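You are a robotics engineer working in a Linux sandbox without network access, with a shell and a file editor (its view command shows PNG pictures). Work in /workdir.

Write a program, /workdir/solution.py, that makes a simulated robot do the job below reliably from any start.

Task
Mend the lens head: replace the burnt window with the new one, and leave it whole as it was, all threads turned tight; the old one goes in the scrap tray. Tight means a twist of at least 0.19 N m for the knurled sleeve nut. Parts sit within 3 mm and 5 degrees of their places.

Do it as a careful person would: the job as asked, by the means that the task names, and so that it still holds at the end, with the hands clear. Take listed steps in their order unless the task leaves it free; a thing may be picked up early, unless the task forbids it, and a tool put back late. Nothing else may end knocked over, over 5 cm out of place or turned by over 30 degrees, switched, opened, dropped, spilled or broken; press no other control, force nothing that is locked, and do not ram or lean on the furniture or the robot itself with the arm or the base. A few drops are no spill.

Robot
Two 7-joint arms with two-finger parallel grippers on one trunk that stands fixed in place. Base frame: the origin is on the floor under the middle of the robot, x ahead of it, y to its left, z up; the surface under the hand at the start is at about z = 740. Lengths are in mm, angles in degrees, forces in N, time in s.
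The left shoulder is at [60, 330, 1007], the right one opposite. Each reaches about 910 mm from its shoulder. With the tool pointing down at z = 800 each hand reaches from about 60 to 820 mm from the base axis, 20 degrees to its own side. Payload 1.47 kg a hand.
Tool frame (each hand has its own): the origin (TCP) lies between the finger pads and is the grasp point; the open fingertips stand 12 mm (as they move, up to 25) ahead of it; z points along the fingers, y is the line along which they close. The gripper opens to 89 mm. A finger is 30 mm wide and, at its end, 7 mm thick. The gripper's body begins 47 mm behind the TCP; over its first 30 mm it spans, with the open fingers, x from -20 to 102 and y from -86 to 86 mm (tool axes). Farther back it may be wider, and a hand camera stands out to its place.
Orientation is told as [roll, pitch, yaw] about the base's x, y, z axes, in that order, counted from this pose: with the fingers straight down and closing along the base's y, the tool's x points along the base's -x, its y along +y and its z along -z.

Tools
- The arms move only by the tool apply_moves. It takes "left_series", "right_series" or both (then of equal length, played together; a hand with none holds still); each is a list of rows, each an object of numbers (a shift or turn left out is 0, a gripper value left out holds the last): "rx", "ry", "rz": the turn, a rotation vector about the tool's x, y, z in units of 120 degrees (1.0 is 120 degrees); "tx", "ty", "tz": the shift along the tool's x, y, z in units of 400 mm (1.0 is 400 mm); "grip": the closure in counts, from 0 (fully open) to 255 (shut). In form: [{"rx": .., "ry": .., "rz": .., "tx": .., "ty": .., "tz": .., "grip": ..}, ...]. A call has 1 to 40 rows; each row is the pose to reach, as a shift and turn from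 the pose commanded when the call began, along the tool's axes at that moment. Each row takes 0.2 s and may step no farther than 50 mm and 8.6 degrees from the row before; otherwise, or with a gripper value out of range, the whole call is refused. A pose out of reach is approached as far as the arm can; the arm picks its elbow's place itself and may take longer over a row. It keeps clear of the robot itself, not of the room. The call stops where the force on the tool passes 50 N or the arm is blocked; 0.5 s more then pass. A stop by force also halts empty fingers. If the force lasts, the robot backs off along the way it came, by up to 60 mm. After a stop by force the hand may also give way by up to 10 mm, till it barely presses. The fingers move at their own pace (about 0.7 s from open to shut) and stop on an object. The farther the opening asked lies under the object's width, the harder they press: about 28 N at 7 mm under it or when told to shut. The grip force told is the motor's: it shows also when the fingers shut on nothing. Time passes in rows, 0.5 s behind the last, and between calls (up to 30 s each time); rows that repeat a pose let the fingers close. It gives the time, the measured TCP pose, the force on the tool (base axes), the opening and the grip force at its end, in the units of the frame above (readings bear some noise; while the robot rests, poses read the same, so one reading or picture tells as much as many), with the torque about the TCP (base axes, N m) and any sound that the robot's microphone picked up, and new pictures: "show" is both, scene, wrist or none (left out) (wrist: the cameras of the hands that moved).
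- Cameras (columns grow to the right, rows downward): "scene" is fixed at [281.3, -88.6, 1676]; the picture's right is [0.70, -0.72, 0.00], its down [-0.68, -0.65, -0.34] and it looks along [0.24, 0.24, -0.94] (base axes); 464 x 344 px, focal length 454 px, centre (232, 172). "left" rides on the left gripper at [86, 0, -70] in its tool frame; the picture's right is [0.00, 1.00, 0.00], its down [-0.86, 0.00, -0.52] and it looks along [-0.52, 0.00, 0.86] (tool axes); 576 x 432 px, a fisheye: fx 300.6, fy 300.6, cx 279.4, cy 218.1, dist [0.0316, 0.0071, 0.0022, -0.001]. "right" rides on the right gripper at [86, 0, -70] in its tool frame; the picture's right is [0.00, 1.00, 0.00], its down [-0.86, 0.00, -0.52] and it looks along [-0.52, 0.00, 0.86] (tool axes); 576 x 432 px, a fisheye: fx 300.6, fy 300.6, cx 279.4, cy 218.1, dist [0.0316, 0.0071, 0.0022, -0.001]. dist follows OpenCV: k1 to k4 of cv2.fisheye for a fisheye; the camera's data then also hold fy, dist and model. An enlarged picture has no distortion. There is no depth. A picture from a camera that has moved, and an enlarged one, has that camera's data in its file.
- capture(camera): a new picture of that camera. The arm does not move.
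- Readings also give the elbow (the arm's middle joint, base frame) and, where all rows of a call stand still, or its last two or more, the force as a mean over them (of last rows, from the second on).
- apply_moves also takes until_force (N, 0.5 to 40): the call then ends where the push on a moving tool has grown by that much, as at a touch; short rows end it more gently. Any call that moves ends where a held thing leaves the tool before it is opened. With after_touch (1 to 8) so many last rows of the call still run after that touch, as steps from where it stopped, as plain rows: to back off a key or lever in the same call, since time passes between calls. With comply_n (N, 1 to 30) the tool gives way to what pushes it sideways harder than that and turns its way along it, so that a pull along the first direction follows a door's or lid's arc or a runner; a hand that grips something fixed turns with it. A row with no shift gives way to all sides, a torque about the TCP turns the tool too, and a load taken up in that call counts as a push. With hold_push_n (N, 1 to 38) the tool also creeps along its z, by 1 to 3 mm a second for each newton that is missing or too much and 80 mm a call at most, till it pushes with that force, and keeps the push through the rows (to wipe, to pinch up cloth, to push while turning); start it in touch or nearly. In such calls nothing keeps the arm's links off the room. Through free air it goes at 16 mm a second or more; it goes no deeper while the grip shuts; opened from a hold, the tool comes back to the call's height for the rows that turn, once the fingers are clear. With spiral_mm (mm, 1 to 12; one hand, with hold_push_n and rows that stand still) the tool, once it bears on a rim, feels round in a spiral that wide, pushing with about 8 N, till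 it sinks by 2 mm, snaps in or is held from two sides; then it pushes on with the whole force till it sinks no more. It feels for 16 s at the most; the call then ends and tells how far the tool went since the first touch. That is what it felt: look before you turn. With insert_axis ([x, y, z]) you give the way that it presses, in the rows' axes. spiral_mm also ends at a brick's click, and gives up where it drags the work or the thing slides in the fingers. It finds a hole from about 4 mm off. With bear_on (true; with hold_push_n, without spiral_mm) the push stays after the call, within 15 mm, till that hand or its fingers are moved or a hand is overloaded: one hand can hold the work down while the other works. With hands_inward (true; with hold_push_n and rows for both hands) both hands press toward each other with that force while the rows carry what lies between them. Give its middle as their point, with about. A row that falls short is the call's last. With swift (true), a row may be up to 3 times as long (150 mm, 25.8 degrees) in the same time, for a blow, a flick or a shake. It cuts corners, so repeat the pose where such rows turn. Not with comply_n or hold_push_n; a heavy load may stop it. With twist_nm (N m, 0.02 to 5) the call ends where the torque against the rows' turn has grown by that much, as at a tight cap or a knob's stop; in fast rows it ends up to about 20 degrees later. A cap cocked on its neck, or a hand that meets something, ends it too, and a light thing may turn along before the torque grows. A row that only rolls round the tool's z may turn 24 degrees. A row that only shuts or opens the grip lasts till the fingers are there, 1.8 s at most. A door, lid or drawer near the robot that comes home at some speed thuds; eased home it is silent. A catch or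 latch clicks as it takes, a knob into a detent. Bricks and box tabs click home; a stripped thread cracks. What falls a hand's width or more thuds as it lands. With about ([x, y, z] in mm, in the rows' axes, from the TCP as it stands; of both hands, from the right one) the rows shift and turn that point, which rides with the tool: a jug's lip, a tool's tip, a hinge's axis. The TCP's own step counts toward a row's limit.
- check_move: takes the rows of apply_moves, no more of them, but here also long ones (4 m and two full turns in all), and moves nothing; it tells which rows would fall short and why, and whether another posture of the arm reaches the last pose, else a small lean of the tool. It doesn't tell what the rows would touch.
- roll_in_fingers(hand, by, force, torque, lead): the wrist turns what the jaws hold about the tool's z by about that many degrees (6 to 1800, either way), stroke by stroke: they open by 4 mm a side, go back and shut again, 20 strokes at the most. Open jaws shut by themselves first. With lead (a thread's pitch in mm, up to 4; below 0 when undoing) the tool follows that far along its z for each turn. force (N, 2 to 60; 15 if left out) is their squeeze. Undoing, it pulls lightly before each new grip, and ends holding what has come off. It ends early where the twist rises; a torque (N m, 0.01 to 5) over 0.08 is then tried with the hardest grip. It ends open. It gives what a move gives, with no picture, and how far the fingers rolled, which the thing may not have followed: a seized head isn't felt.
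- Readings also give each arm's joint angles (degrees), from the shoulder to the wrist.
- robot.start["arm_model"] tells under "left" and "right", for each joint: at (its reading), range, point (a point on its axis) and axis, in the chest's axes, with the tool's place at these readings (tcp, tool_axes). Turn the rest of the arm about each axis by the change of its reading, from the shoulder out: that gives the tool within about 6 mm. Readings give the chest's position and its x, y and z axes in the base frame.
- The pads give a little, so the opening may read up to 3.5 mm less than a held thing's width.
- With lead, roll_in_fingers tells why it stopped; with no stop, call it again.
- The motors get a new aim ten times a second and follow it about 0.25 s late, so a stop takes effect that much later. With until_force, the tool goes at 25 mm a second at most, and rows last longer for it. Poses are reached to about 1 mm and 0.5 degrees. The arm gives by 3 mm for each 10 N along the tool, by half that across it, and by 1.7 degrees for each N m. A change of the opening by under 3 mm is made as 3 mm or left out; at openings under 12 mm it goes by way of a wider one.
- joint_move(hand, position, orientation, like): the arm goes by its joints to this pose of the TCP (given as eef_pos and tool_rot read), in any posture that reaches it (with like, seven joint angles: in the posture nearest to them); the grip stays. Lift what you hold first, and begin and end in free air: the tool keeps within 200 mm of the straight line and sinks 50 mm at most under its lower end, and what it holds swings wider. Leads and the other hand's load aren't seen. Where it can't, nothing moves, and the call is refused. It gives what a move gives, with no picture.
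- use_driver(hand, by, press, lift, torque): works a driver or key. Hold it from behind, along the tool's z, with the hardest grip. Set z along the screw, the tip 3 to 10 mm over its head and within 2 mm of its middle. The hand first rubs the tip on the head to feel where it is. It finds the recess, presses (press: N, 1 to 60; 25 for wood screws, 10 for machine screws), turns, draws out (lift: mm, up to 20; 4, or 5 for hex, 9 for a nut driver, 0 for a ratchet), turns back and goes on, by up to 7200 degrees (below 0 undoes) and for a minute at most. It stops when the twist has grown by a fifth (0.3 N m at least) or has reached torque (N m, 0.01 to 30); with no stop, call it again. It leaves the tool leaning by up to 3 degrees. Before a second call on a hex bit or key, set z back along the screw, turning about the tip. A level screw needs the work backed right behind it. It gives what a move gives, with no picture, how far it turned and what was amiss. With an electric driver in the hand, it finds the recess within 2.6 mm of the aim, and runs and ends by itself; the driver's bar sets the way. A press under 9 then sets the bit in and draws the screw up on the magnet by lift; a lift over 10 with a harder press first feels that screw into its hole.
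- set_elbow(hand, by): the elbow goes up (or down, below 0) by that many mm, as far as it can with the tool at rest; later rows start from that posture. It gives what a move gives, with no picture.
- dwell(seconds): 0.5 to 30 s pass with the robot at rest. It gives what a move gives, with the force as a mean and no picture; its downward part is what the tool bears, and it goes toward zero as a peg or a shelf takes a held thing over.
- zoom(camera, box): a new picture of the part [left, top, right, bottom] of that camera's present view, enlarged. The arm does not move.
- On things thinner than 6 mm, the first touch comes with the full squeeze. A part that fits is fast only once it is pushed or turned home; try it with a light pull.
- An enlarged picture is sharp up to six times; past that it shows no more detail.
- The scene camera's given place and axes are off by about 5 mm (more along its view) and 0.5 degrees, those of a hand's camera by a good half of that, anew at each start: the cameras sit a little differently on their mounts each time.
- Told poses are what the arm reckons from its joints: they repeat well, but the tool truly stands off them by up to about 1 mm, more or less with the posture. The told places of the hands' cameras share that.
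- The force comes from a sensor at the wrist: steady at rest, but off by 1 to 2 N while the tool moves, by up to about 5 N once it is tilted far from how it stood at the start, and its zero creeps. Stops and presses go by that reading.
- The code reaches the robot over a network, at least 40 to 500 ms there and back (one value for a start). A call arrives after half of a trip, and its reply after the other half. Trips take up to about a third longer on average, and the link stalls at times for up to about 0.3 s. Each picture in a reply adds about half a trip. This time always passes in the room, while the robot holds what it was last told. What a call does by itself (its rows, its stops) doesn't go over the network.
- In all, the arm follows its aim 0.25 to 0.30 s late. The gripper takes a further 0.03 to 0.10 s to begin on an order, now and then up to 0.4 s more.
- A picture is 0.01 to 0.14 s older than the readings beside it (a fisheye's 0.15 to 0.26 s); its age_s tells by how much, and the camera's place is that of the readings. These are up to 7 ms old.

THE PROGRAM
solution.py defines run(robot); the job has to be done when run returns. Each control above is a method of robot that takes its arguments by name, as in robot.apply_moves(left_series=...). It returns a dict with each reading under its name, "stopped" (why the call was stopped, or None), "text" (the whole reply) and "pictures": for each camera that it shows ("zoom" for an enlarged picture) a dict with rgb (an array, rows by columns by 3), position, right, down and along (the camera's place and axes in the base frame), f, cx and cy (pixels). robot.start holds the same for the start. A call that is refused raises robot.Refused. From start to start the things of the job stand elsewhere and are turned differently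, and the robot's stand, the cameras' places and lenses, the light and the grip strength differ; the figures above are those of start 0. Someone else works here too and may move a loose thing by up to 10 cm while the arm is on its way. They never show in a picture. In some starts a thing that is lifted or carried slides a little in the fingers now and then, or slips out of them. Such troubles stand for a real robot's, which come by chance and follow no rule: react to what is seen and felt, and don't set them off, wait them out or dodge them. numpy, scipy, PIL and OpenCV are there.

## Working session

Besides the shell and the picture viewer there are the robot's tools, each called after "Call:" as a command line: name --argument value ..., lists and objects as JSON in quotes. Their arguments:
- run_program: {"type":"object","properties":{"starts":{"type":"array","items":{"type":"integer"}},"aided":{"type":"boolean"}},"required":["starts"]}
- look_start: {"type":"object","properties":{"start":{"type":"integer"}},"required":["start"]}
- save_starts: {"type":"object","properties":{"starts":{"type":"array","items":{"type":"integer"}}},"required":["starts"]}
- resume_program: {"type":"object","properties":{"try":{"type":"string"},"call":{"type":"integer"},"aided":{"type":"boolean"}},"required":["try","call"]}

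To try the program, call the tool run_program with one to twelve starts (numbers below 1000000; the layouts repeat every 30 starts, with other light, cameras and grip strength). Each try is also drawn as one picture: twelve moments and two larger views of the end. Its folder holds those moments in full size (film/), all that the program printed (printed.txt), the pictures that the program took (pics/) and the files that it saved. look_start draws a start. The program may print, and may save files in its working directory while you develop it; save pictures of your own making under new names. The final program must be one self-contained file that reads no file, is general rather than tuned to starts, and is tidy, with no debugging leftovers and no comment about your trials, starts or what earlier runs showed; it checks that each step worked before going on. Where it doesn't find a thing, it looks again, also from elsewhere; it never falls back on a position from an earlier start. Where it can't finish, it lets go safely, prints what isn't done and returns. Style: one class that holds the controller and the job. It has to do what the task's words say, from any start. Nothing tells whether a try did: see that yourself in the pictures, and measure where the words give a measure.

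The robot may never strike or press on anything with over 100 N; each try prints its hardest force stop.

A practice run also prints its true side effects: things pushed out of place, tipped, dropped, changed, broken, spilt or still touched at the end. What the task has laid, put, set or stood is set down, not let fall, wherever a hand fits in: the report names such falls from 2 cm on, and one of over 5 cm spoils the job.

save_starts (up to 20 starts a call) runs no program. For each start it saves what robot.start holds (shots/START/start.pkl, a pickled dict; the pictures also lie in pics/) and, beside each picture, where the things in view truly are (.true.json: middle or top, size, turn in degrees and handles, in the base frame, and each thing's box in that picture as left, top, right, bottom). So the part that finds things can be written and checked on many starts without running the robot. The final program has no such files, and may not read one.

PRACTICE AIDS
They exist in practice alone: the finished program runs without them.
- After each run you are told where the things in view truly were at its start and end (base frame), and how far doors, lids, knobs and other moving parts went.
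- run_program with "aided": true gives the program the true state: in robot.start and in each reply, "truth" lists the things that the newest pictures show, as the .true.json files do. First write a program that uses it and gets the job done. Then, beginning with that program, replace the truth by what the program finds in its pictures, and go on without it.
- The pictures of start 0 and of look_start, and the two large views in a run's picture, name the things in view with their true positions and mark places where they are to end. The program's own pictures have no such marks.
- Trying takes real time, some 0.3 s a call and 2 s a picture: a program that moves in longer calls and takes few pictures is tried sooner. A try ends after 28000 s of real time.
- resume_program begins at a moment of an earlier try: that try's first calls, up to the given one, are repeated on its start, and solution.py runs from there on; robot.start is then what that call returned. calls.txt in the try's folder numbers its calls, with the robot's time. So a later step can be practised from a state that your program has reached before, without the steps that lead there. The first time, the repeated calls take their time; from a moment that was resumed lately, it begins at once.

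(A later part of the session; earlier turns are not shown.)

```bash
cd /workdir; sed -n 1,500p dev/mender.py
```

```text
"""Replaces the burnt window of a lens head with the new one and screws the head together again.

Every part is round, so it is found by fitting its outline to the edges in a hand camera's picture.
Lengths are in mm and angles in degrees; poses are in the base frame unless said otherwise.
"""
from types import SimpleNamespace as Record

import cv2
import numpy as np
from scipy.spatial.transform import Rotation

UP = np.array([0.0, 0.0, 1.0])
DOWNWARD = np.diag([-1.0, 1.0, -1.0])
SIDE = {'left': 1, 'right': -1}
SHOULDER = {hand: np.array([60.0, 330.0 * side, 1007.0]) for hand, side in SIDE.items()}
EASY_YAW = {'left': 55, 'right': -30}
REST_POSTURE = [36, -49, -29, 135, -22, 90, -115]

# Half cross-sections of the parts, as (radius, height over the part's foot).
SOCKET = [(11.9, 6.7), (15.3, 6.7), (15.3, 0.8), (16.1, 0), (20.5, 0)]
WINDOW = [(0, 13.5), (11.9, 13.5), *SOCKET, (20.4, 12.8), (15, 13), (15, 17.6), (13.6, 19), (11.9, 19), (11.9, 16),
          (0, 16)]
OUTLINE = {
    'body': [(0, 15.2), (29.9, 15.2), (29.9, 55.5), (28, 57.5), (0, 57.5)],
    'neck': [(0, 0), (20.5, 0), (20.5, 15.5), (15, 15.5), (15, 20.1), (13.6, 21.5), (11.7, 21.5), (0, 21.5)],
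    'burnt': WINDOW,
    'new': WINDOW,
    'ring': [*SOCKET, (20.5, 12), (15, 12), (15, 16.6), (13.6, 18), (11.9, 18)],
    'nozzle': [*SOCKET, (20.5, 9.4), (19.5, 10.5), (15, 10.5), (7, 36), (3.8, 36)],
    'nut': [(16, 46), (21.7, 46), (21.7, 0), (26.9, 0), (26.9, 49.4), (25.4, 51), (16, 51)],
}
# From a part's foot up to the foot of the next one on the head; the tight nut reaches down over the others.
RISE = {'body': 57.5, 'neck': 15.5, 'burnt': 13, 'new': 13, 'ring': 12, 'nozzle': -35, 'nut': 51}
# From a part's foot up to the middle of the wall that the fingers take.
WAIST = {'burnt': 6.5, 'new': 6.5, 'ring': 6, 'nozzle': 5, 'nut': 28}
NAME = {'burnt': 'burnt window', 'new': 'new window', 'ring': 'air ring', 'nozzle': 'copper nozzle',
        'nut': 'sleeve nut'}
PAIR = ('ring', 'nozzle')
TABLE_HEIGHT, BOARD_THICKNESS = 740, 12
PLATE = (130, 100, 15)
TRAY, TRAY_FLOOR = (110, 100, 28), 4
THREAD_PITCH, THREAD_LENGTH, STROKE, TIGHT = 1.5, 6.0, 300, 0.29

# Colours, as the lowest and highest (hue, saturation, value).
TINT = {
    'teal': ((160, 0.14, 0.15), (200, 0.5, 1)),
    'wood': ((26, 0.25, 0.35), (44, 0.56, 1)),
    'yellow': ((39, 0.6, 0.25), (62, 1, 1)),
    'blue': ((203, 0.15, 0.08), (242, 1, 1)),
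    'purple': ((235, 0.2, 0), (300, 1, 1)),
    'red': ((-20, 0.33, 0.06), (13, 1, 1)),
    'copper': ((13, 0.5, 0.08), (33, 1, 1)),
    'black': ((-60, 0, 0), (300, 0.45, 0.3)),
    'dull': ((-60, 0, 0.1), (300, 0.42, 1)),
    'grey': ((-60, 0, 0.25), (300, 0.17, 1)),
    'soot': ((15, 0, 0.1), (150, 0.45, 0.55)),
    'brown': ((15, 0.12, 0.12), (55, 0.6, 0.8)),
    'clear': ((160, 0.06, 0.2), (228, 0.5, 1)),
}
# The colours of each part's wall and glass, and the colour that gives it away from afar.
WALL = {'body': 'blue', 'neck': 'dull', 'burnt': 'dull', 'new': 'dull', 'ring': 'red', 'nozzle': 'copper',
        'nut': 'black'}
GLASS = {'neck': 'purple', 'burnt': 'brown', 'new': 'clear'}
TELLTALE = {'burnt': 'soot', 'new': 'grey', 'ring': 'red', 'nozzle': 'copper', 'nut': 'black'}
FAINT_MATCH, GOOD_MATCH, CLEAR_MATCH = 0.42, 0.58, 0.68


def unit(vector):
    return vector / (np.linalg.norm(vector, axis=-1, keepdims=True) + 1e-12)


def turn(axis, degrees):
    return Rotation.from_rotvec(np.asarray(axis, float) * degrees, degrees=True).as_matrix()


def wrap(degrees):
    return (degrees + 180) % 360 - 180


def heading(vector):
    return np.degrees(np.arctan2(vector[1], vector[0]))


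def angle_between(a, b):
    return np.degrees(np.arccos(np.clip(a @ b, -1, 1)))


def apart(a, b):
    """Distance as seen from above."""
    return np.linalg.norm((a - b)[..., :2], axis=-1)


def frame_of(axis):
    side = unit(np.cross(axis, (1, 0, 0) if abs(axis[0]) < 0.8 else (0, 1, 0)))
    return np.column_stack([side, np.cross(axis, side), axis])


def lattice(reaches, steps):
    ticks = [np.arange(-(reach // step), reach // step + 1) * step for reach, step in zip(reaches, steps)]
    return np.stack(np.meshgrid(*ticks, indexing='ij'), -1).reshape(-1, len(ticks))


def attitude(yaw, pitch=0.0):
    """A tool that points down, turned by yaw, then tipped about its closing line; a pitch over 0 raises the camera."""
    return turn(UP, yaw) @ DOWNWARD @ turn((0, 1, 0), pitch)


def yaw_of(rotation):
    return heading(rotation[:, 1]) - 90


def fingertip(gap):
    """How far the fingertips stand ahead of the TCP."""
    return float(np.interp(gap, (30, 40, 47, 54, 68, 89), (24.7, 24.4, 23.1, 22.1, 19.6, 12.2)))


def counts(gap):
    return int(np.clip((88.8 - gap) / 0.348, 0, 255))


def tinted(rgb, tint):
    hsv = cv2.cvtColor(rgb.reshape(1, -1, 3).astype(np.float32) / 255, cv2.COLOR_RGB2HSV).reshape(rgb.shape)
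    hsv[..., 0] = (hsv[..., 0] + 60) % 360 - 60
    return np.all((hsv >= TINT[tint][0]) & (hsv <= TINT[tint][1]), axis=-1)


def sample(image, pixels):
    flat = pixels.reshape(-1, 2).astype(np.float32)
    places = np.resize(flat, (len(flat) // 1024 + 1, 1024, 2))
    values = cv2.remap(image, places, None, cv2.INTER_LINEAR).reshape(-1, image.shape[2])
    return values[:len(flat)].reshape(*pixels.shape[:-1], image.shape[2])


class Mender:
    """The controller and the job. A step whose check fails raises an error; the job then takes stock and goes on."""

    def __init__(self, robot):
        self.robot = robot
        self.readings = dict(robot.start)
        self.models, self.lens = {}, {}
        self.mount = {hand: np.zeros(3) for hand in SIDE}
        self.calibrated = set()
        self.hand = None
        self.board_height = TABLE_HEIGHT + BOARD_THICKNESS
        self.head = self.plate = self.tray = None
        self.teal, self.wood = np.zeros((2, *self.cells(0).shape[:2]), np.uint8)
        self.inland = self.cluttered = None
        self.board = self.backdrop = np.zeros((0, 3))
        self.window = 'burnt'
        self.stack = self.chain('nut')
        self.top = self.askew = self.load = self.grip = None
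        self.loose = {}
        self.scrapped = self.tight = self.fell_in = False
        self.troubles, self.blocked, self.foiled = [], [], []

    # ------------------------------------------------------------------ shapes

    @staticmethod
    def body(parts, foot, axis=UP):
        """Parts that sit on one another, with the place of the lowest one's foot and their axis."""
        return Record(parts=tuple(parts), foot=np.array(foot, float), axis=unit(np.array(axis, float)), match=0.0)

    def model(self, parts):
        """The creases, the flanks and the filled cross-section of parts that sit on one another."""
        if parts not in self.models:
            solid = np.zeros((640, 128), np.uint8)
            corners, flanks, base = set(), [], 0.0
            for index, part in enumerate(parts):
                outline = np.array(OUTLINE[part], float) + (0, base)
                cv2.fillPoly(solid, [np.round(outline * 4 + (0, 16)).astype(np.int32)], 1)
                corners |= {(r, z) for r, z in outline if r > 0}
                for a, b in zip(outline, np.roll(outline, -1, 0)):
                    count = int(np.linalg.norm(b - a) / 1.5) if a[0] + b[0] else 0
                    normal = unit(np.array([b[1] - a[1], a[0] - b[0]]))
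                    flanks += [(*(a + (b - a) * (k + 0.5) / count), *normal, index) for k in range(count)]
                base += RISE[part]
            creases = [(r, z, angle) for r, z in sorted(corners)
                       for angle in np.linspace(0, 2 * np.pi, int(r * 3) + 16, endpoint=False)]
            radius, height = np.max(list(corners), axis=0)
            self.models[parts] = Record(solid=cv2.erode(solid, np.ones((3, 3))) > 0, creases=np.array(creases),
                                        flanks=np.array(flanks), radius=radius, height=height,
                                        extent=np.hypot(radius, height / 2))
        return self.models[parts]

    def centre(self, body):
        return body.foot + body.axis * self.model(body.parts).height / 2

    def centred(self, parts, centre, axis):
        return self.body(parts, centre - axis * self.model(parts).height / 2, axis)

    def flipped(self, body):
        return self.centred(body.parts, self.centre(body), -body.axis)

    def hull(self, body):
        """Points on a body's creases; its outermost points are among them."""
        r, z, angle = self.model(body.parts).creases.T
        return np.column_stack([r * np.cos(angle), r * np.sin(angle), z]) @ frame_of(body.axis).T + body.foot

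    def skin(self, body):
        """Points spread over a body's surface, with their normals, radii and the index of their part."""
        frame = frame_of(body.axis)
        r, z, outward, upward, index = np.repeat(self.model(body.parts).flanks, 20, axis=0).T
        cos, sin = np.cos(np.arange(len(r)) * 0.32), np.sin(np.arange(len(r)) * 0.32)
        points = np.column_stack([r * cos, r * sin, z]) @ frame.T + body.foot
        return points, np.column_stack([outward * cos, outward * sin, upward]) @ frame.T, r, index

    def chain(self, top):
        """The parts of the head from its body up to this one."""
        order = ('body', 'neck', top if top in ('burnt', 'new') else self.window, 'ring', 'nozzle', 'nut')
        return order[:order.index(top) + 1]

    def seated(self, parts):
        """These parts in their place on the head."""
        return self.body(parts, self.head + UP * sum(RISE[part] for part in self.chain(parts[0])[:-1]))

    @staticmethod
    def finger_boxes(gap, tip):
        inner = gap / 2
        boxes = [((-15, inner, tip - 30), (15, inner + 8, tip)), ((-18, inner, -47), (18, inner + 30, tip - 30))]
        return boxes + [((low[0], -high[1], low[2]), (high[0], -low[1], high[2])) for low, high in boxes]

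    @staticmethod
    def rectangle(centre, size, yaw, step=4.0):
        """Points along the sides of a level rectangle, and the directions of those sides."""
        points, tangents = [], []
        for length, width, way in (size[0], size[1], yaw), (size[1], size[0], yaw + 90):
            along, across = turn(UP, way).T[:2]
            for offset in (-width / 2, width / 2):
                ticks = lattice((length / 2,), (step,))
                points.append(centre + offset * across + ticks * along)
                tangents.append(np.ones_like(ticks) * along)
        return np.vstack(points), np.vstack(tangents)

    # ------------------------------------------------------------------ pictures

    def view(self, picture, hand, distance=np.inf):
        """A picture of things this far off, ready for matching: its camera, log brightness and the way of its edges."""
        position, rotation = self.pose(hand)
        smooth = max(1.0, 0.25 * picture['f'] / distance)
        shade = cv2.GaussianBlur(np.log(picture['rgb'].astype(np.float32) + 25), (0, 0), smooth)
        gx, gy = cv2.Sobel(shade, cv2.CV_32F, 1, 0) / 8, cv2.Sobel(shade, cv2.CV_32F, 0, 1) / 8
        tensor = np.dstack([(gx * gx - gy * gy).sum(2), (2 * gx * gy).sum(2), (gx * gx + gy * gy).sum(2)])
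        tensor = cv2.GaussianBlur(tensor, (0, 0), 0.8 * smooth)
        noise = 4 * float(np.median(tensor[..., 2])) + 1e-4 / smooth ** 2
        return Record(picture=picture, colour=cv2.blur(picture['rgb'], (3, 3)), shade=shade, noise=noise ** 0.5,
                      grain={0: tensor[..., :2] / (tensor[..., 2:] + noise)},
                      eye=picture['position'] + rotation @ self.mount[hand],
                      axes=np.array([picture[key] for key in ('right', 'down', 'along')]),
                      position=position, rotation=rotation, gap=self.gap(hand))

    def look(self, hand, centre=None, radius=None):
        """The hand camera's whole view, or an enlarged one of the ball round a point."""
        if centre is None or hand not in self.lens:
            self.lens[hand] = self.view(self.call('capture', camera=hand)['pictures'][hand], hand)
        lens = self.lens[hand]
        if centre is None:
            return lens
        position, rotation = self.pose(hand)
        target = lens.position + lens.rotation @ rotation.T @ (centre - position)
        size = np.array(lens.shade.shape[1::-1])
        distance = np.linalg.norm(target - lens.eye)
        half = np.clip(lens.picture['f'] * np.arcsin(min(radius / distance, 1)), 40, 150)
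        middle = np.clip(self.project(lens, target), half + 1, size - half - 1)
        box = [int(edge) for edge in (*(middle - half), *(middle + half))]
        return self.view(self.call('zoom', camera=hand, box=box)['pictures']['zoom'], hand, distance)

    @staticmethod
    def project(view, points):
        picture, local = view.picture, (points - view.eye) @ view.axes.T
        if picture.get('model') == 'fisheye':
            radial = np.linalg.norm(local[..., :2], axis=-1) + 1e-9
            angle = np.minimum(np.arctan2(radial, local[..., 2]), 1.5)
            scale = angle * np.polyval([*picture['dist'][::-1], 1], angle ** 2) / radial
        else:
            scale = 1 / np.maximum(local[..., 2], 1.0)
        focal = (picture['f'], picture.get('fy', picture['f']))
        return local[..., :2] * scale[..., None] * focal + (picture['cx'], picture['cy'])

    def magnification(self, view, point):
        """Pixels for each mm at this point."""
        across = frame_of(unit(point - view.eye)).T[:2]
        return np.linalg.norm(self.project(view, point + across) - self.project(view, point), axis=1).mean()

    @staticmethod
    def along_sight(view, point, height):
        """Where the line of sight through a point passes this height."""
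        return view.eye + (point - view.eye) * (height - view.eye[2]) / (point[..., 2:] - view.eye[2])

    def in_frame(self, view, points):
        pixels = self.project(view, points)
        return np.all((pixels > 3) & (pixels < np.array(view.shade.shape[1::-1]) - 4), axis=1)

    def in_sight(self, view, points, bodies):
        """Which points lie in the picture, hidden neither by the gripper nor by these bodies."""
        seen = self.in_frame(view, points)
        eye, rays = (view.eye - view.position) @ view.rotation, (points - view.eye) @ view.rotation + 1e-9
        gripper = [*self.finger_boxes(view.gap, fingertip(view.gap)), ((-20, -86, -77), (40, 86, -47))]
        for low, high in np.array(gripper):
            cuts = np.sort([(low - 0.7 - eye) / rays, (high + 0.7 - eye) / rays], axis=0)
            seen &= (cuts[0].max(1) > np.minimum(cuts[1].min(1), 1)) | (cuts[1].min(1) < 0)
        for body in bodies:
            model, frame = self.model(body.parts), frame_of(body.axis)
            start = (points - body.foot) @ frame
            way = unit((view.eye - body.foot) @ frame - start)
            nearest = ((UP * model.height / 2 - start) * way).sum(1)
            passing = np.linalg.norm(start + way * nearest[:, None] - UP * model.height / 2, axis=1)
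            near = seen & (passing < model.extent)
            lengths = np.maximum(nearest[near] - model.extent, 0.6)[:, None] + np.arange(0, 2 * model.extent, 1.3)
            x, y, z = (start[near, k, None] + way[near, k, None] * lengths for k in range(3))
            column = np.minimum(np.sqrt(x * x + y * y) * 4 + 0.5, 127).astype(int)
            seen[near] = ~model.solid[np.clip(z * 4 + 16.5, 0, 639).astype(int), column].any(1)
        return seen

    def contour(self, view, body, cover=(), thin=1):
        """Points and directions of those creases and silhouettes of a body that a view shows."""
        model, frame = self.model(body.parts), frame_of(body.axis)
        r, z, angle = model.creases[::thin].T
        points = [np.column_stack([r * np.cos(angle), r * np.sin(angle), z])]
        tangents = [np.column_stack([-np.sin(angle), np.cos(angle), 0 * z])]
        eye = (view.eye - body.foot) @ frame
        r, z, outward, upward, _ = model.flanks[model.flanks[:, 2] > 0.1][::thin].T
        cosine = (r - upward * (eye[2] - z) / outward) / (np.hypot(*eye[:2]) + 1e-9)
        for side in (-1, 1):
            angle = np.arctan2(eye[1], eye[0]) + side * np.arccos(np.clip(cosine, -1, 1))
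            cos, sin, grazed = np.cos(angle), np.sin(angle), abs(cosine) < 1
            points.append(np.column_stack([r * cos, r * sin, z])[grazed])
            tangents.append(np.column_stack([-upward * cos, -upward * sin, outward])[grazed])
        points, tangents = np.vstack(points) @ frame.T + body.foot, np.vstack(tangents) @ frame.T
        seen = self.in_sight(view, points, [body, *cover])
        return points[seen], tangents[seen]

    def agreement(self, view, points, tangents, shifts=np.zeros((1, 3)), blur=0.0):
        """How well the picture's edges follow a contour's bends at each shift, from -1 to 1; plain stripes give 0."""
        if len(points) < 20:
            return np.zeros(len(shifts))
        sigma = round(2 * blur * self.magnification(view, points.mean(0))) / 2
        if sigma not in view.grain:
            view.grain[sigma] = cv2.GaussianBlur(view.grain[0], (0, 0), sigma)
        x, y = unit(self.project(view, points + 0.3 * tangents) - self.project(view, points)).T
        ways = np.column_stack([y * y - x * x, -2 * x * y])
        ways -= ways.mean(0)
        grain = sample(view.grain[sigma], self.project(view, points + shifts[:, None]))
        return (grain * ways).sum((1, 2)) / max((ways ** 2).sum(), 0.4 * len(ways))

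    def nearest_edges(self, view, pixels, normals, span):
        """For each pixel, the way along its normal to the likeliest edge within span, and how clear that edge is."""
        steps = np.arange(-np.ceil(span) - 1, np.ceil(span) + 1.1, 0.5)
        strip = sample(view.shade, pixels[:, None] + steps[:, None] * normals[:, None])
        slope, steps = np.linalg.norm(strip[:, 2:] - strip[:, :-2], axis=2), steps[2:-2]
        before, here, after = slope[:, :-2], slope[:, 1:-1], slope[:, 2:]
        merit = (here >= before) * (here > after) * here / (here + 3 * view.noise) * np.exp(-(steps / span) ** 2)
        best = np.arange(len(pixels)), merit.argmax(1)
        bend = np.maximum(2 * here[best] - before[best] - after[best], 1e-9)
        offsets = steps[best[1]] + np.clip(0.25 * (after[best] - before[best]) / bend, -0.3, 0.3)
        return offsets, (merit[best] > 0) * here[best] ** 2 / (here[best] ** 2 + 4 * view.noise ** 2)

    def fit(self, view, guess, cover, lean):
        """Pulls a body onto the edges of a view; its axis may give by about lean degrees."""
        body, scale = self.body(guess.parts, guess.foot, guess.axis), self.magnification(view, self.centre(guess))
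        stiffness = 1 / np.radians(max(lean, 1e-3))
        prior = np.diag([0.05, 0.05, 0.05, stiffness, stiffness])
        for reach in (2.0, 1.6, 1.2, 0.9, 0.7, 0.5, 0.5):
            points, tangents = self.contour(view, body, cover)
            if len(points) < 40:
                return body
            pixels, centre, across = self.project(view, points), self.centre(body), frame_of(body.axis)[:, :2]
            normals = unit(self.project(view, points + 0.3 * tangents) - pixels)[:, ::-1] * (1, -1)
            offsets, trust = self.nearest_edges(view, pixels, normals, np.clip(reach * scale, 2, 30))
            pull = np.column_stack([((self.project(view, points + 0.1 * way) - pixels) * normals).sum(1)
                                    for way in np.eye(3)])
            design = np.hstack([pull, np.cross(points - centre, pull) @ across]) / (0.1 * scale)
            back, change = np.r_[0, 0, 0, np.cross(body.axis, guess.axis) @ across * stiffness], np.zeros(5)
            for _ in range(4):
                weights = 2.5 * np.sqrt(trust) / (1 + ((offsets / scale - design @ change) / (0.3 * reach)) ** 2)
                change = np.linalg.lstsq(np.vstack([design * weights[:, None], prior]),
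                                         np.r_[offsets / scale * weights, back], rcond=None)[0]
            axis = Rotation.from_rotvec(across @ change[3:]).apply(body.axis)
            body = self.centred(body.parts, centre + change[:3], axis)
        framed = self.in_frame(view, self.hull(body)).mean()
        body.match = float(self.agreement(view, *self.contour(view, body, cover))[0] * min(framed / 0.6, 1))
        return body

    def best_fit(self, view, guesses, reach, depth, lean=0.0, cover=()):
        """The best fit near any of the guesses: within reach across the view, depth along it and lean degrees."""
        step, seeds = max(1.0, reach / 10), []
        for guess in guesses:
            centre = self.centre(guess)
            sight = frame_of(unit(centre - view.eye))
            offsets = lattice((reach, reach, depth), (step, step, 3 * step))
            for tilt in lattice((lean, lean), (9, 9)):
                axis = turn(frame_of(guess.axis)[:, :2] @ tilt, 1) @ guess.axis
                contour = self.contour(view, self.centred(guess.parts, centre, axis), cover, thin=3)
                scores = self.agreement(view, *contour, offsets @ sight.T, 0.35 * step)
                for _ in range(3):
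                    best = offsets[scores.argmax()]
                    seeds.append((scores.max(), self.centred(guess.parts, centre + sight @ best, axis)))
                    scores[np.linalg.norm((offsets - best) / (1, 1, 3), axis=1) < 1.5 * step] = -1
        seeds.sort(key=lambda seed: -seed[0])
        fits = [self.fit(view, seed, cover, lean) for _, seed in seeds[:4 + len(seeds) // 10]]
        found = max(fits, key=lambda body: body.match)
        return self.better(found, self.fit(view, found, cover, lean))

    def right_colours(self, view, body, cover):
        """Whether each part's wall has its colour, and no glass has more of another glass's colour than of its own."""
        points, normals, radii, index = self.skin(body)
        seen = (unit(view.eye - points) * normals).sum(1) > 0.35
        seen[seen] = self.in_sight(view, points[seen], [body, *cover])
        colours = sample(view.colour, self.project(view, points))
        for k, part in enumerate(body.parts):
            wall = seen & (index == k) & ((radii > 13) | (part == body.parts[-1] and part not in GLASS))
            glass = seen & (index == k) & (radii > 4.5) & (radii < 10.5)
            if wall.sum() >= 12 and tinted(colours[wall], WALL[part]).mean() < 0.35:
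                return False
            if part in GLASS and glass.sum() >= 12:
                shares = {owner: tinted(colours[glass], tint).mean() for owner, tint in GLASS.items()}
                if shares[part] < max(shares.values()) - 0.1:
                    return False
        return True

    def recognise(self, view, guesses, reach, depth, lean=0.0, cover=(), least=GOOD_MATCH):
        """The best fit if both its edges and its colours bear it out, else None."""
        body = self.best_fit(view, guesses, reach, depth, lean, cover)
        return body if body.match > least and self.right_colours(view, body, cover) else None

    @staticmethod
    def clear(find):
        return find is not None and find.match > CLEAR_MATCH

    @staticmethod
    def better(find, rival, margin=0.0):
        """The first of two finds, unless its rival fits better by a margin; either may be None."""
        return rival if rival and (not find or rival.match > find.match + margin) else find

    def watch(self, hand, body, reach=10, lean=0.0, cover=()):
        """A body as an enlarged picture shows it now, or None. A faint match counts if nothing nearby fits better."""
        centre, extent = self.centre(body), self.model(body.parts).extent
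        view = self.look(hand, centre, extent + reach)
        near = self.recognise(view, [body], reach, max(reach, 10), lean, cover, FAINT_MATCH)
        if self.clear(near):
            return near
        view = self.look(hand, centre, extent + 30)
        least = max(self.fit(view, near, cover, lean).match + 0.04, FAINT_MATCH) if near else GOOD_MATCH
        guesses = [body, self.flipped(body)] if body.parts in self.loose else [body]
        return self.recognise(view, guesses, 30, 20, 3 * lean, cover, least) or near

    def identify(self, view, part, place, support, cover):
        """A part about this line of sight, however it is turned; the less likely a pose, the better it has to fit."""
        lying = 117 if part == 'nozzle' else 90
        found, merit, coloured = None, GOOD_MATCH, False
        for tilts, lean, handicap in ((0, 180), 0.5, 0), ((lying,), 9, 0.02), (range(15, 180, 15), 9, 0.08):
            if merit > 0.8 or len(tilts) > 2 and not coloured:
                break
            guesses = []
            for tilt in tilts:
                for yaw in np.linspace(0, 360, int(23 * np.sin(np.radians(tilt))) + 1, endpoint=False):
                    axis = turn(UP, yaw) @ turn((0, 1, 0), tilt) @ UP
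                    under = self.hull(self.centred((part,), np.zeros(3), axis))[:, 2].min()
                    guesses.append(self.centred((part,), self.along_sight(view, place, support - under), axis))
            rough = self.best_fit(view, guesses, 18, 16, 0.9 * lean, cover)
            coloured = coloured or self.right_colours(view, rough, cover)
            body = self.recognise(view, [rough, self.flipped(rough)], 5, 6, lean, cover, merit + handicap)
            if body:
                found, merit = body, body.match - handicap
        return found

    @staticmethod
    def cells(height):
        """A level grid, 3 mm fine, over all that the arms reach."""
        return (lattice((450, 600, 0), (3, 3, 1)) + (480, 0, height)).reshape(301, 401, 3)

    def floor_plan(self, view, height):
        """The picture laid flat on a level plane: the cells, their colours and which of them the picture shows."""
        cells = self.cells(height)
        shown = self.in_sight(view, cells.reshape(-1, 3), []).reshape(cells.shape[:2])
        return cells, sample(view.colour, self.project(view, cells)), shown

    @staticmethod
    def largest_patch(mask):
        mask = cv2.morphologyEx(mask.astype(np.uint8), cv2.MORPH_OPEN, np.ones((3, 3)))
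        count, labels, stats, _ = cv2.connectedComponentsWithStats(mask)
        return labels == 1 + stats[1:, cv2.CC_STAT_AREA].argmax() if count > 1 else mask > 0

    @staticmethod
    def depth_in(mask):
        """For each cell, how far it lies inside a region."""
        return 3 * cv2.distanceTransform(mask.astype(np.uint8), cv2.DIST_L2, 5)

    def map_board(self, view):
        """Adds to the map of the board and the bare table; what covers the table behind the board counts as a slope."""
        cells, colours, shown = self.floor_plan(view, self.board_height)
        self.teal |= self.largest_patch(tinted(colours, 'teal') & shown)
        wooden = tinted(colours, 'wood') & shown
        self.wood |= cv2.morphologyEx(wooden.astype(np.uint8), cv2.MORPH_OPEN, np.ones((5, 5)))
        if not self.teal.any():
            return False
        corners = cv2.boxPoints(cv2.minAreaRect(cv2.findNonZero(self.teal))).round().astype(np.int32)
        board = cv2.fillConvexPoly(np.zeros_like(self.teal), corners, 1)
        self.inland = self.depth_in(board) - self.depth_in(1 - board)
        self.board = cells[::2, ::2][board[::2, ::2] > 0]
        covered = self.depth_in(1 - (board | self.wood))
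```

```bash
cd /workdir; sed -n 500,960p dev/mender.py
```

```text
        covered = self.depth_in(1 - (board | self.wood))
        self.cluttered = self.depth_in(covered < 36) < 36
        slope = cells + UP * (2 * covered[..., None] - BOARD_THICKNESS)
        self.backdrop = slope[(covered > 36) & (covered < 135) & (cells[..., 0] > self.board[:, 0].mean())][::5]
        return True

    def map_plate(self, view):
        """Notes how the plate under the head is turned."""
        shifts = lattice((6, 6, 0), (1, 1, 1))
        self.plate = max(range(0, 180, 2), key=lambda yaw: self.agreement(
            view, *self.rectangle(self.head + UP * PLATE[2], PLATE, yaw), shifts, 1.0).max())

    def map_tray(self, view, cover=()):
        """Notes the middle of the tray's floor and the way of its long side, if the view shows the tray."""
        height = self.board_height + TRAY[2]
        cells, colours, shown = self.floor_plan(view, height)
        patch = self.largest_patch(tinted(colours, 'yellow') & shown)
        if not 600 < patch.sum() < 2400:
            return False
        middle, _, yaw = cv2.minAreaRect(cells[patch][:, :2].astype(np.float32))
        rim, shifts, fits = np.r_[middle, height], lattice((21, 21, 0), (1.5, 1.5, 1)), []
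        for way in (yaw + lattice((6,), (3,)) + (0, 90)).ravel():
            points, tangents = self.rectangle(rim, TRAY, way)
            seen = self.in_sight(view, points, cover)
            scores = self.agreement(view, points[seen], tangents[seen], shifts, 1.0)
            fits.append((scores.max(), way, shifts[scores.argmax()]))
        score, way, shift = max(fits, key=lambda fit: fit[0])
        if score > 0.35:
            self.tray = Record(floor=rim + shift - UP * (TRAY[2] - TRAY_FLOOR), yaw=way)
        return score > 0.35

    def sweep(self, view, parts):
        """The three places on the board at which these parts, standing upright, fit a view best."""
        places = self.cells(self.board_height)[self.inland > 0]
        tiles = np.round(places[:, 0] / 60) * 100 + np.round(places[:, 1] / 60)
        scores = np.zeros(len(places))
        for tile in np.unique(tiles):
            middle = places[tiles == tile].mean(0)
            contour = self.contour(view, self.body(parts, middle), thin=4)
            if len(contour[0]) > 50:
                scores[tiles == tile] = self.agreement(view, *contour, places[tiles == tile] - middle, 1.2)
        return self.peaks(places, scores, 3, 0.1)

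    @staticmethod
    def peaks(places, merit, count, least):
        """The places of highest merit that lie well apart."""
        best, merit = [], merit.copy()
        while len(best) < count and merit.max() > least:
            best.append(places[merit.argmax()])
            merit[apart(places, best[-1]) < 35] = 0
        return best

    def likely_places(self, view, part):
        """Places on the board's plane, best first, behind which a small thing of this part's colour shows."""
        cells, colours, shown = self.floor_plan(view, self.board_height)
        shown[shown] = self.in_sight(view, cells[shown], self.known_bodies())
        shown = cv2.erode(shown.astype(np.uint8), np.ones((3, 3))) > 0

        def spread(values, mm):
            return cv2.GaussianBlur(values.astype(np.float32), (0, 0), mm / 3)

        grain = sample(view.grain[0], self.project(view, cells)) * shown[..., None]
        roundness = spread(np.linalg.norm(grain, axis=2), 12) - np.linalg.norm(spread(grain, 12), axis=2)
        merit = spread(tinted(colours, TELLTALE[part]) & shown, 10) * roundness * ~self.cluttered
        on_plate = self.ground(self.along_sight(view, cells, self.board_height + PLATE[2]), 8) > self.board_height
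        merit[on_plate | (self.inland < -10)] *= 0.3
        return self.peaks(cells.reshape(-1, 3), merit.ravel(), 6, 0.003)

    def ground(self, points, margin=0.0):
        """The height of the plate, the board or the table under each point, with the first two grown by a margin."""
        index = (points - self.cells(0)[0, 0])[..., :2] / 3 + 0.5
        index = np.clip(index, 0, np.subtract(self.inland.shape, 1)).astype(int)
        on_board = self.inland[index[..., 0], index[..., 1]] > -margin
        offsets = (points - self.head) @ turn(UP, self.plate)
        on_plate = np.all(abs(offsets[..., :2]) < np.divide(PLATE[:2], 2) + margin, axis=-1)
        return self.board_height + np.where(on_plate, PLATE[2], np.where(on_board, 0, -BOARD_THICKNESS))

    def on_ground(self, body):
        """Whether a body neither hangs in the air nor sinks into the ground."""
        points = self.hull(body)
        return (points[:, 2] - self.ground(points, 8)).min() < 9 and (points[:, 2] - self.ground(points, -8)).min() > -8

    def in_tray(self, body):
        if self.tray is None:
            return False
        offset = (self.centre(body) - self.tray.floor) @ turn(UP, self.tray.yaw)
        inside = np.all(abs(offset[:2]) < np.divide(TRAY[:2], 2) - 12)
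        return bool(inside and self.hull(body)[:, 2].min() < self.tray.floor[2] + 8)

    # ------------------------------------------------------------------ motion

    def call(self, control, **arguments):
        reply = getattr(self.robot, control)(**arguments)
        self.readings.update(reply)
        return reply

    def pose(self, hand):
        rotation = Rotation.from_euler('xyz', self.readings[hand + '_tool_rot'], degrees=True).as_matrix() @ DOWNWARD
        return np.array(self.readings[hand + '_eef_pos'], float), rotation

    def gap(self, hand):
        return self.readings[hand + '_finger_gap']

    def wound(self, hand):
        """The last joint's angle, counted in the sense of a turn about the tool's z."""
        return -SIDE[hand] * self.readings[hand + '_joint angles'][6]

    def play(self, hand, rows, **stop):
        """Runs rows; tells whether the stop that was asked for ended them. Any other stop is a trouble."""
        stopped = self.call('apply_moves', **{hand + '_series': rows}, **stop)['stopped']
        if stopped and not (stop and ('as much as was asked' in stopped or 'torque grew' in stopped)):
            raise RuntimeError(f'the {hand} hand was stopped: {stopped}')
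        return bool(stopped)

    def rows(self, hand, poses):
        position, rotation = self.pose(hand)
        rows, spin = [], np.zeros(3)
        for place, turned in poses:
            vector = Rotation.from_matrix(rotation.T @ turned).as_rotvec(degrees=True)
            spin = min(vector, vector - 360 * unit(vector), key=lambda choice: np.linalg.norm(choice - spin))
            values = (*(place - position) @ rotation / 400, *spin / 120)
            rows.append({key: float(value) for key, value in zip(('tx', 'ty', 'tz', 'rx', 'ry', 'rz'), values)})
        return rows

    def move(self, hand, position, rotation=None, pace=None, **stop):
        """Goes straight to a pose at pace mm a row, more gently with a load."""
        start, held = self.pose(hand)
        swing = Rotation.from_matrix(held.T @ (held if rotation is None else rotation)).as_rotvec(degrees=True)
        pace = pace or (22 if self.load else 42)
        count = int(np.clip(np.ceil(max(np.linalg.norm(position - start) / pace, np.linalg.norm(swing) / 8)), 1, 39))
        rows = self.rows(hand, [(start + (position - start) * k / count, held @ turn(swing, k / count))
                                for k in range(1, count + 1)])
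        return self.play(hand, rows + rows[-1:], **stop)

    def settle(self, hand, position, rotation):
        """Corrects the pose in small moves till it is met closely."""
        for _ in range(3):
            miss = position - self.pose(hand)[0]
            if np.hypot(*miss[:2]) < 0.8 and abs(miss[2]) < 1.2:
                return
            self.move(hand, position, rotation, pace=10)
        if np.linalg.norm(position - self.pose(hand)[0]) > 2.5:
            raise RuntimeError(f'the {hand} hand does not reach its pose')

    def roll(self, hand, degrees, advance=0.0, pace=23.5, **stop):
        """Turns the tool about its z, advancing along it."""
        count = int(np.clip(np.ceil(abs(degrees) / pace), 1, 39))
        rows = [{'rz': float(degrees * k / count / 120), 'tz': float(advance * k / count / 400)}
                for k in range(1, count + 1)]
        return self.play(hand, rows + rows[-1:], **stop)

    def open_to(self, hand, gap):
        if abs(self.gap(hand) - gap) > 2:
            self.play(hand, [{'grip': counts(gap)}])

    def shut_on(self, hand, width):
        self.play(hand, [{'grip': 255}])
        self.grip = self.gap(hand)
        if not width - 4.5 < self.grip < width + 3:
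            raise RuntimeError(f'the fingers shut to {self.grip} mm, not on a part of {width:.0f} mm')

    def easy_yaw(self, hand):
        """The yaw in which a hand works by preference; it changes with each trouble, to give a fresh view."""
        return EASY_YAW[hand] + SIDE[hand] * (0, 30, 15, 45)[len(self.troubles) % 4]

    def home(self, hand):
        return attitude(self.easy_yaw(hand))

    def roll_for(self, hand, position, rotation):
        """The turn of the plumb tool that leads to a pose within the last joint's range, and that joint's angle."""
        here, held = self.pose(hand)
        bearing, wound = heading(here - SHOULDER[hand]), self.wound(hand)
        if held[2, 2] > -0.98:
            wound += wrap(bearing - yaw_of(held) + 180 - wound)
        swung = wound + wrap(heading(position - SHOULDER[hand]) - bearing)
        shortest = wrap(yaw_of(held) - yaw_of(rotation))
        if abs(shortest) < 20 and abs(swung + shortest) < 190:
            return shortest, swung + shortest
        return wrap(swung + shortest) - swung, wrap(swung + shortest)

    def known_bodies(self):
        bodies = list(self.loose.values())
        return bodies if self.head is None else [self.body(self.stack, self.head), *bodies]

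    def obstacles(self, but=()):
        """Points on everything known that stands on the table, but for these parts."""
        clouds = [self.board]
        for body in self.known_bodies():
            points, _, _, index = self.skin(body)
            clouds.append(points[np.isin(index, [k for k, part in enumerate(body.parts) if part not in but])][::3])
        if self.head is not None:
            cells = np.pad(lattice((PLATE[0] / 2, PLATE[1] / 2), (5, 5)), ((0, 0), (0, 1)))
            clouds.append(self.head + UP * PLATE[2] + cells @ turn(UP, self.plate).T)
        if self.tray is not None:
            for inset in (-6, 2, 10):
                size = np.subtract(TRAY[:2], inset)
                clouds.append(self.rectangle(self.tray.floor + UP * (TRAY[2] - TRAY_FLOOR), size, self.tray.yaw)[0])
        return np.vstack(clouds)

    def clearance(self, obstacles, position, rotation, gap, tip):
        """The least distance of the gripper and wrist from obstacles that rise above the fingertips; below 0 inside."""
        lowest = position[2] + tip * rotation[2, 2] - 15 * abs(rotation[2, 0])
        local = (obstacles[obstacles[:, 2] > lowest - 0.5] - position) @ rotation
        boxes = [*self.finger_boxes(gap, tip), ((-20, -86, -77), (102, 86, -47)), ((-45, -86, -150), (115, 86, -77)),
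                 ((-55, -55, -330), (55, 55, -150))]
        outside = np.array([np.maximum(low - local, local - high) for low, high in np.array(boxes)])
        return (np.linalg.norm(np.maximum(outside, 0), axis=2) + np.minimum(outside.max(2), 0)).min(initial=99)

    def route(self, hand, position, rotation):
        """The legs to a pose, each as (position, rotation, roll): up, round, across above everything, and down."""
        here, held = self.pose(hand)
        if apart(position, here) < 12 and Rotation.from_matrix(held.T @ rotation).magnitude() < 0.25:
            return [(position, rotation, 0)]
        hanging = 30.0
        if self.load:
            hanging = max(hanging, *(-(self.hull(self.load) @ turned[2]).min() for turned in (held, rotation)))
        tallest = self.board_height + 170 if self.head is None else self.obstacles()[:, 2].max()
        height = tallest + hanging + 17
        above = np.r_[here[:2], max(here[2], height)]
        legs = [(above, held, 0)] if here[2] < height - 3 else []
        roll = self.roll_for(hand, position, rotation)[0]
        if abs(roll) > 45:
            if held[2, 2] > -0.99:
                held = attitude(yaw_of(held))
                legs.append((above, held, 0))
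            legs.append((above, held @ turn(UP, roll), roll))
        if position[2] < height - 3:
            legs.append((np.r_[position[:2], height], rotation, 0))
        return legs + [(position, rotation, 0)]

    def reaches(self, hand, position, rotation):
        self.use(hand)
        poses = []
        for place, turned, roll in self.route(hand, position, rotation):
            poses += [(place, turned @ turn(UP, -roll * k / 4)) for k in ((3, 2, 1, 0) if roll else (0,))]
        return 'fall short' not in self.robot.check_move(**{hand + '_series': self.rows(hand, poses)})['text']

    def follow(self, hand, position, rotation):
        """Goes along the route to a pose; tells whether the hand got there."""
        for place, turned, roll in self.route(hand, position, rotation):
            if roll:
                self.roll(hand, roll)
            else:
                self.move(hand, place, turned)
            if apart(place, position) < 1 and np.linalg.norm(place - self.pose(hand)[0]) > 8:
                return False
        return True

    def travel(self, hand, position, rotation):
        """Goes to a pose over the top of everything; an arm that falls short tries again with its elbow up."""
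        self.use(hand)
        if not self.follow(hand, position, rotation):
            self.call('set_elbow', hand=hand, by=150)
            if not self.follow(hand, position, rotation):
                raise RuntimeError(f'the {hand} hand does not reach its pose')

    def retire(self, hand):
        """Takes a hand up and out to its own side; an arm that is wound up awkwardly is set right by its joints."""
        rest, yaw = [330.0, 380.0 * SIDE[hand], float(self.board_height + 310)], 50 * SIDE[hand]
        arrived = self.follow(hand, np.array(rest), attitude(yaw))
        if not arrived or abs(np.subtract(self.readings[hand + '_joint angles'], REST_POSTURE)).max() > 45:
            self.call('joint_move', hand=hand, position=rest, orientation=[0, 0, yaw], like=REST_POSTURE)

    def use(self, hand):
        """Leaves the room over the board to one hand."""
        if self.hand not in (None, hand):
            self.retire(self.hand)
        self.hand = hand

    def hands_for(self, point):
        """The hands that reach a point: the right one first, unless it has to stretch."""
        stretch = {hand: apart(point, SHOULDER[hand]) for hand in SIDE}
        hands = sorted(SIDE, key=lambda hand: (stretch[hand] > 660, hand != 'right'))
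        return [hand for hand in hands if stretch[hand] < 730]

    # ------------------------------------------------------------------ finding things

    def find_head(self):
        """Looks over the table, from one place after another, till the head is seen."""
        self.head = None
        for x, y in (440, -40), (440, -230), (420, 130), (560, -60), (320, -40):
            self.travel('right', np.array([x, y, self.board_height + 290]), attitude(-15))
            wide = self.look('right')
            if not self.map_board(wide):
                continue
            for parts in dict.fromkeys([self.stack, *map(self.chain, ('neck', 'new', 'nozzle', 'nut'))]):
                for place in self.sweep(wide, parts):
                    seen = self.watch('right', self.body(parts, place), 15)
                    if seen and abs(seen.foot[2] - self.board_height) < 25:
                        self.head = seen.foot
                        return self.map_plate(wide)
        raise RuntimeError('the lens head is not to be seen')

    def circle_head(self, hand):
        """Views the head all round the tool's z, corrects its place and the camera's, and gives the views' scatter."""
        self.travel(hand, self.head + UP * 185, self.home(hand))
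        sightings, design = [], []
        for k in range(3):
            if k:
                self.roll(hand, -105 * SIDE[hand])
            seen = self.watch(hand, self.body(self.stack, self.head), 18, lean=0.3)
            if not seen:
                raise RuntimeError('the lens head is not where it was')
            sightings.append(seen.foot)
            design.append(np.hstack([np.eye(2), -self.pose(hand)[1][:2, :2]]))
        sightings, design = np.array(sightings), np.vstack(design)
        solution = np.linalg.lstsq(design, sightings[:, :2].ravel(), rcond=None)[0]
        self.mount[hand][:2] = np.clip(self.mount[hand][:2] + solution[2:], -12, 12)
        self.head = np.r_[solution[:2], sightings[:, 2].mean()]
        return abs(design @ solution - sightings[:, :2].ravel()).max()

    def calibrate(self, hand):
        """Finds how the hand's camera really sits on its mount."""
        if all(self.circle_head(hand) > allowed for allowed in (0.8, 1.2, 1.6)):
            raise RuntimeError('the lens head does not stand still')
        if not self.calibrated:
            self.board_height = self.feel_height(hand)
        self.mount[hand][2] += self.head[2] - self.board_height
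        self.head[2] = self.board_height
        self.calibrated.add(hand)

    def feel_height(self, hand):
        """The height of the head's foot, from a light touch on the top of the nut."""
        nut_top = self.hull(self.seated(('nut',)))[:, 2].max()
        self.settle(hand, np.r_[self.head[:2], nut_top + 65], self.pose(hand)[1])
        self.open_to(hand, 38)
        tip = fingertip(self.gap(hand))
        self.move(hand, np.r_[self.head[:2], nut_top + tip + 14], pace=8, until_force=4)
        touched = self.move(hand, np.r_[self.head[:2], nut_top + tip - 14], pace=2, until_force=3)
        felt = self.pose(hand)[0][2] - tip
        self.move(hand, np.r_[self.head[:2], nut_top + 65])
        if not touched or abs(felt - nut_top) > 12:
            raise RuntimeError('the top of the nut was not felt')
        return self.head[2] + felt - nut_top

    def inspect(self, hand):
        """Looks at the head from above: where it stands, and which part is uppermost and how that sits."""
        for again in False, True:
            self.travel(hand, self.head + UP * 195, self.home(hand))
            view = self.look(hand, self.head + UP * 90, 72)
            whole = self.body(self.chain('nut'), self.head)
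            base = self.recognise(view, [self.body(('body',), self.head)], 14, 8, cover=[whole])
            if base:
                self.head = self.along_sight(view, base.foot, self.head[2])
            if base or again:
                break
            self.find_head()
            self.head[2] = self.board_height
        self.loose.pop(self.askew, None)
        self.askew, self.top = None, self.uppermost(view)
        part, = self.top.parts
        offset = self.top.foot - self.seated((part,)).foot
        play = THREAD_LENGTH + 2 if part == 'nut' else 0
        sits = np.hypot(*offset[:2]) < 7 and offset[2] < play + 2.5 and angle_between(self.top.axis, UP) < 4
        self.stack = self.chain(part)
        self.forget(self.stack)
        if not sits and part != 'neck':
            self.stack, self.askew = self.stack[:-1], (part,)
            self.loose[self.askew] = self.top

    def uppermost(self, view):
        """The part on top of the head, on its seat or not. One that is thought to lie elsewhere has to show clearly."""
        found = None
        for part in self.chain('nut')[:0:-1]:
            seat, cover = self.seated((part,)), self.enclosed(part)
            top = self.better(self.recognise(view, [seat], 3, 0, 0.3, cover),
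                              self.recognise(view, [seat], 10, 12, 9, cover), 0.04)
            if self.place_of(part) and not self.clear(top):
                continue
            if part != 'neck' and not self.clear(top):
                support = seat.foot + UP * (25 if part == 'nut' else 2)
                place = support + UP * self.model(seat.parts).height * 0.6
                top = self.better(top, self.identify(view, part, place, support[2], []), 0.08)
            if top and self.centre(top)[2] > self.centre(seat)[2] - 3:
                found = self.better(found, top, 0.2)
            if self.clear(found):
                break
        if not found:
            raise RuntimeError('what sits on the head is not to be made out')
        return found

    def enclosed(self, part):
        """What a part on the head has inside it."""
        return [self.body(self.chain('nozzle'), self.head)] if part == 'nut' else []

    def survey(self, wanted):
        """Looks over the board, from more and more places, till the tray and the wanted parts are clearly seen."""
        earlier = {parts[-1]: body for parts, body in self.loose.items() if parts[-1] in wanted}
        self.forget(wanted)
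        self.tray = None
        stands = [(-10, 0, 0), (30, -170, -25), (30, 170, 25), (-110, -60, 0), (-20, 0, 180),
                  (-60, -300, -40), (-60, 300, 55)]
        for number, (x, y, yaw) in enumerate(stands):
            hand = 'left' if y > 100 else 'right'
            position, rotation = self.head + (x, y, 270), attitude(yaw + (self.easy_yaw(hand) - EASY_YAW[hand]) / 2)
            if number and not self.reaches(hand, position, rotation):
                continue
            self.travel(hand, position, rotation)
            wide = self.look(hand)
            self.map_board(wide)
            if number == 0:
                self.map_plate(wide)
            if self.tray is None:
                self.map_tray(wide)
            for part in sorted(wanted, key=lambda part: part not in earlier):
                if not self.clear(self.place_of(part)):
                    self.spot(hand, wide, part, earlier.get(part) if number == 0 else None)
            if self.tray and all(self.clear(self.place_of(part)) for part in wanted):
                return

    def spot(self, hand, wide, part, earlier):
        """Searches one view for a part, first where it was last known to be, and notes the best find so far."""
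        best = self.place_of(part)
        self.forget((part,))
        others, places = self.known_bodies(), self.likely_places(wide, part)
        for place in [self.centre(earlier), *places] if earlier else places:
            place = self.along_sight(wide, place, self.board_height + 20)
            view = self.look(hand, place, 62)
            body = self.identify(view, part, place, self.ground(place), others)
            if body and part in PAIR:
                body = self.paired(view, body, others)
            if not (body and self.on_ground(body) and self.hands_for(body.foot)):
                continue
            rivals = [other for other in others if not set(other.parts) & set(body.parts)]
            if all(np.linalg.norm(self.centre(body) - self.centre(other)) > 8 for other in rivals):
                if self.clear(body) or self.ground(body.foot, 20) >= self.board_height:
                    best = self.better(best, body)
                if self.clear(best):
                    break
        if best:
            self.forget(best.parts)
            self.loose[best.parts] = best

    def paired(self, view, body, others):
        """The ring or the nozzle together with the other one, if the view shows them joined; else the part alone."""
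        foot = body.foot - body.axis * (RISE['ring'] if body.parts == ('nozzle',) else 0)
        cover = [other for other in others if other.parts[0] not in PAIR]
        least = max(body.match - 0.15, GOOD_MATCH)
        pair = self.recognise(view, [self.body(PAIR, foot, body.axis)], 2, 3, 3, cover, least)
        return pair if pair and self.on_ground(pair) else body

    def forget(self, parts):
        self.loose = {key: body for key, body in self.loose.items() if not set(key) & set(parts)}

    def place_of(self, part):
        """The loose body that a part belongs to, if it is known."""
        return next((body for parts, body in self.loose.items() if part in parts), None)

    def take_stock(self):
        """Finds out anew where everything is."""
        if self.head is None or not self.calibrated:
            self.find_head()
            self.calibrate('right')
        self.inspect('right')
        placed = self.stack + (self.askew or ()) + (('burnt',) if self.scrapped else ())
        self.survey([part for part in ('nut', 'nozzle', 'ring', 'new', 'burnt') if part not in placed])

    # ------------------------------------------------------------------ handling

    def held(self, hand, rotation=None):
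        """The load in the base frame, or as it would hang about the TCP in another rotation."""
```

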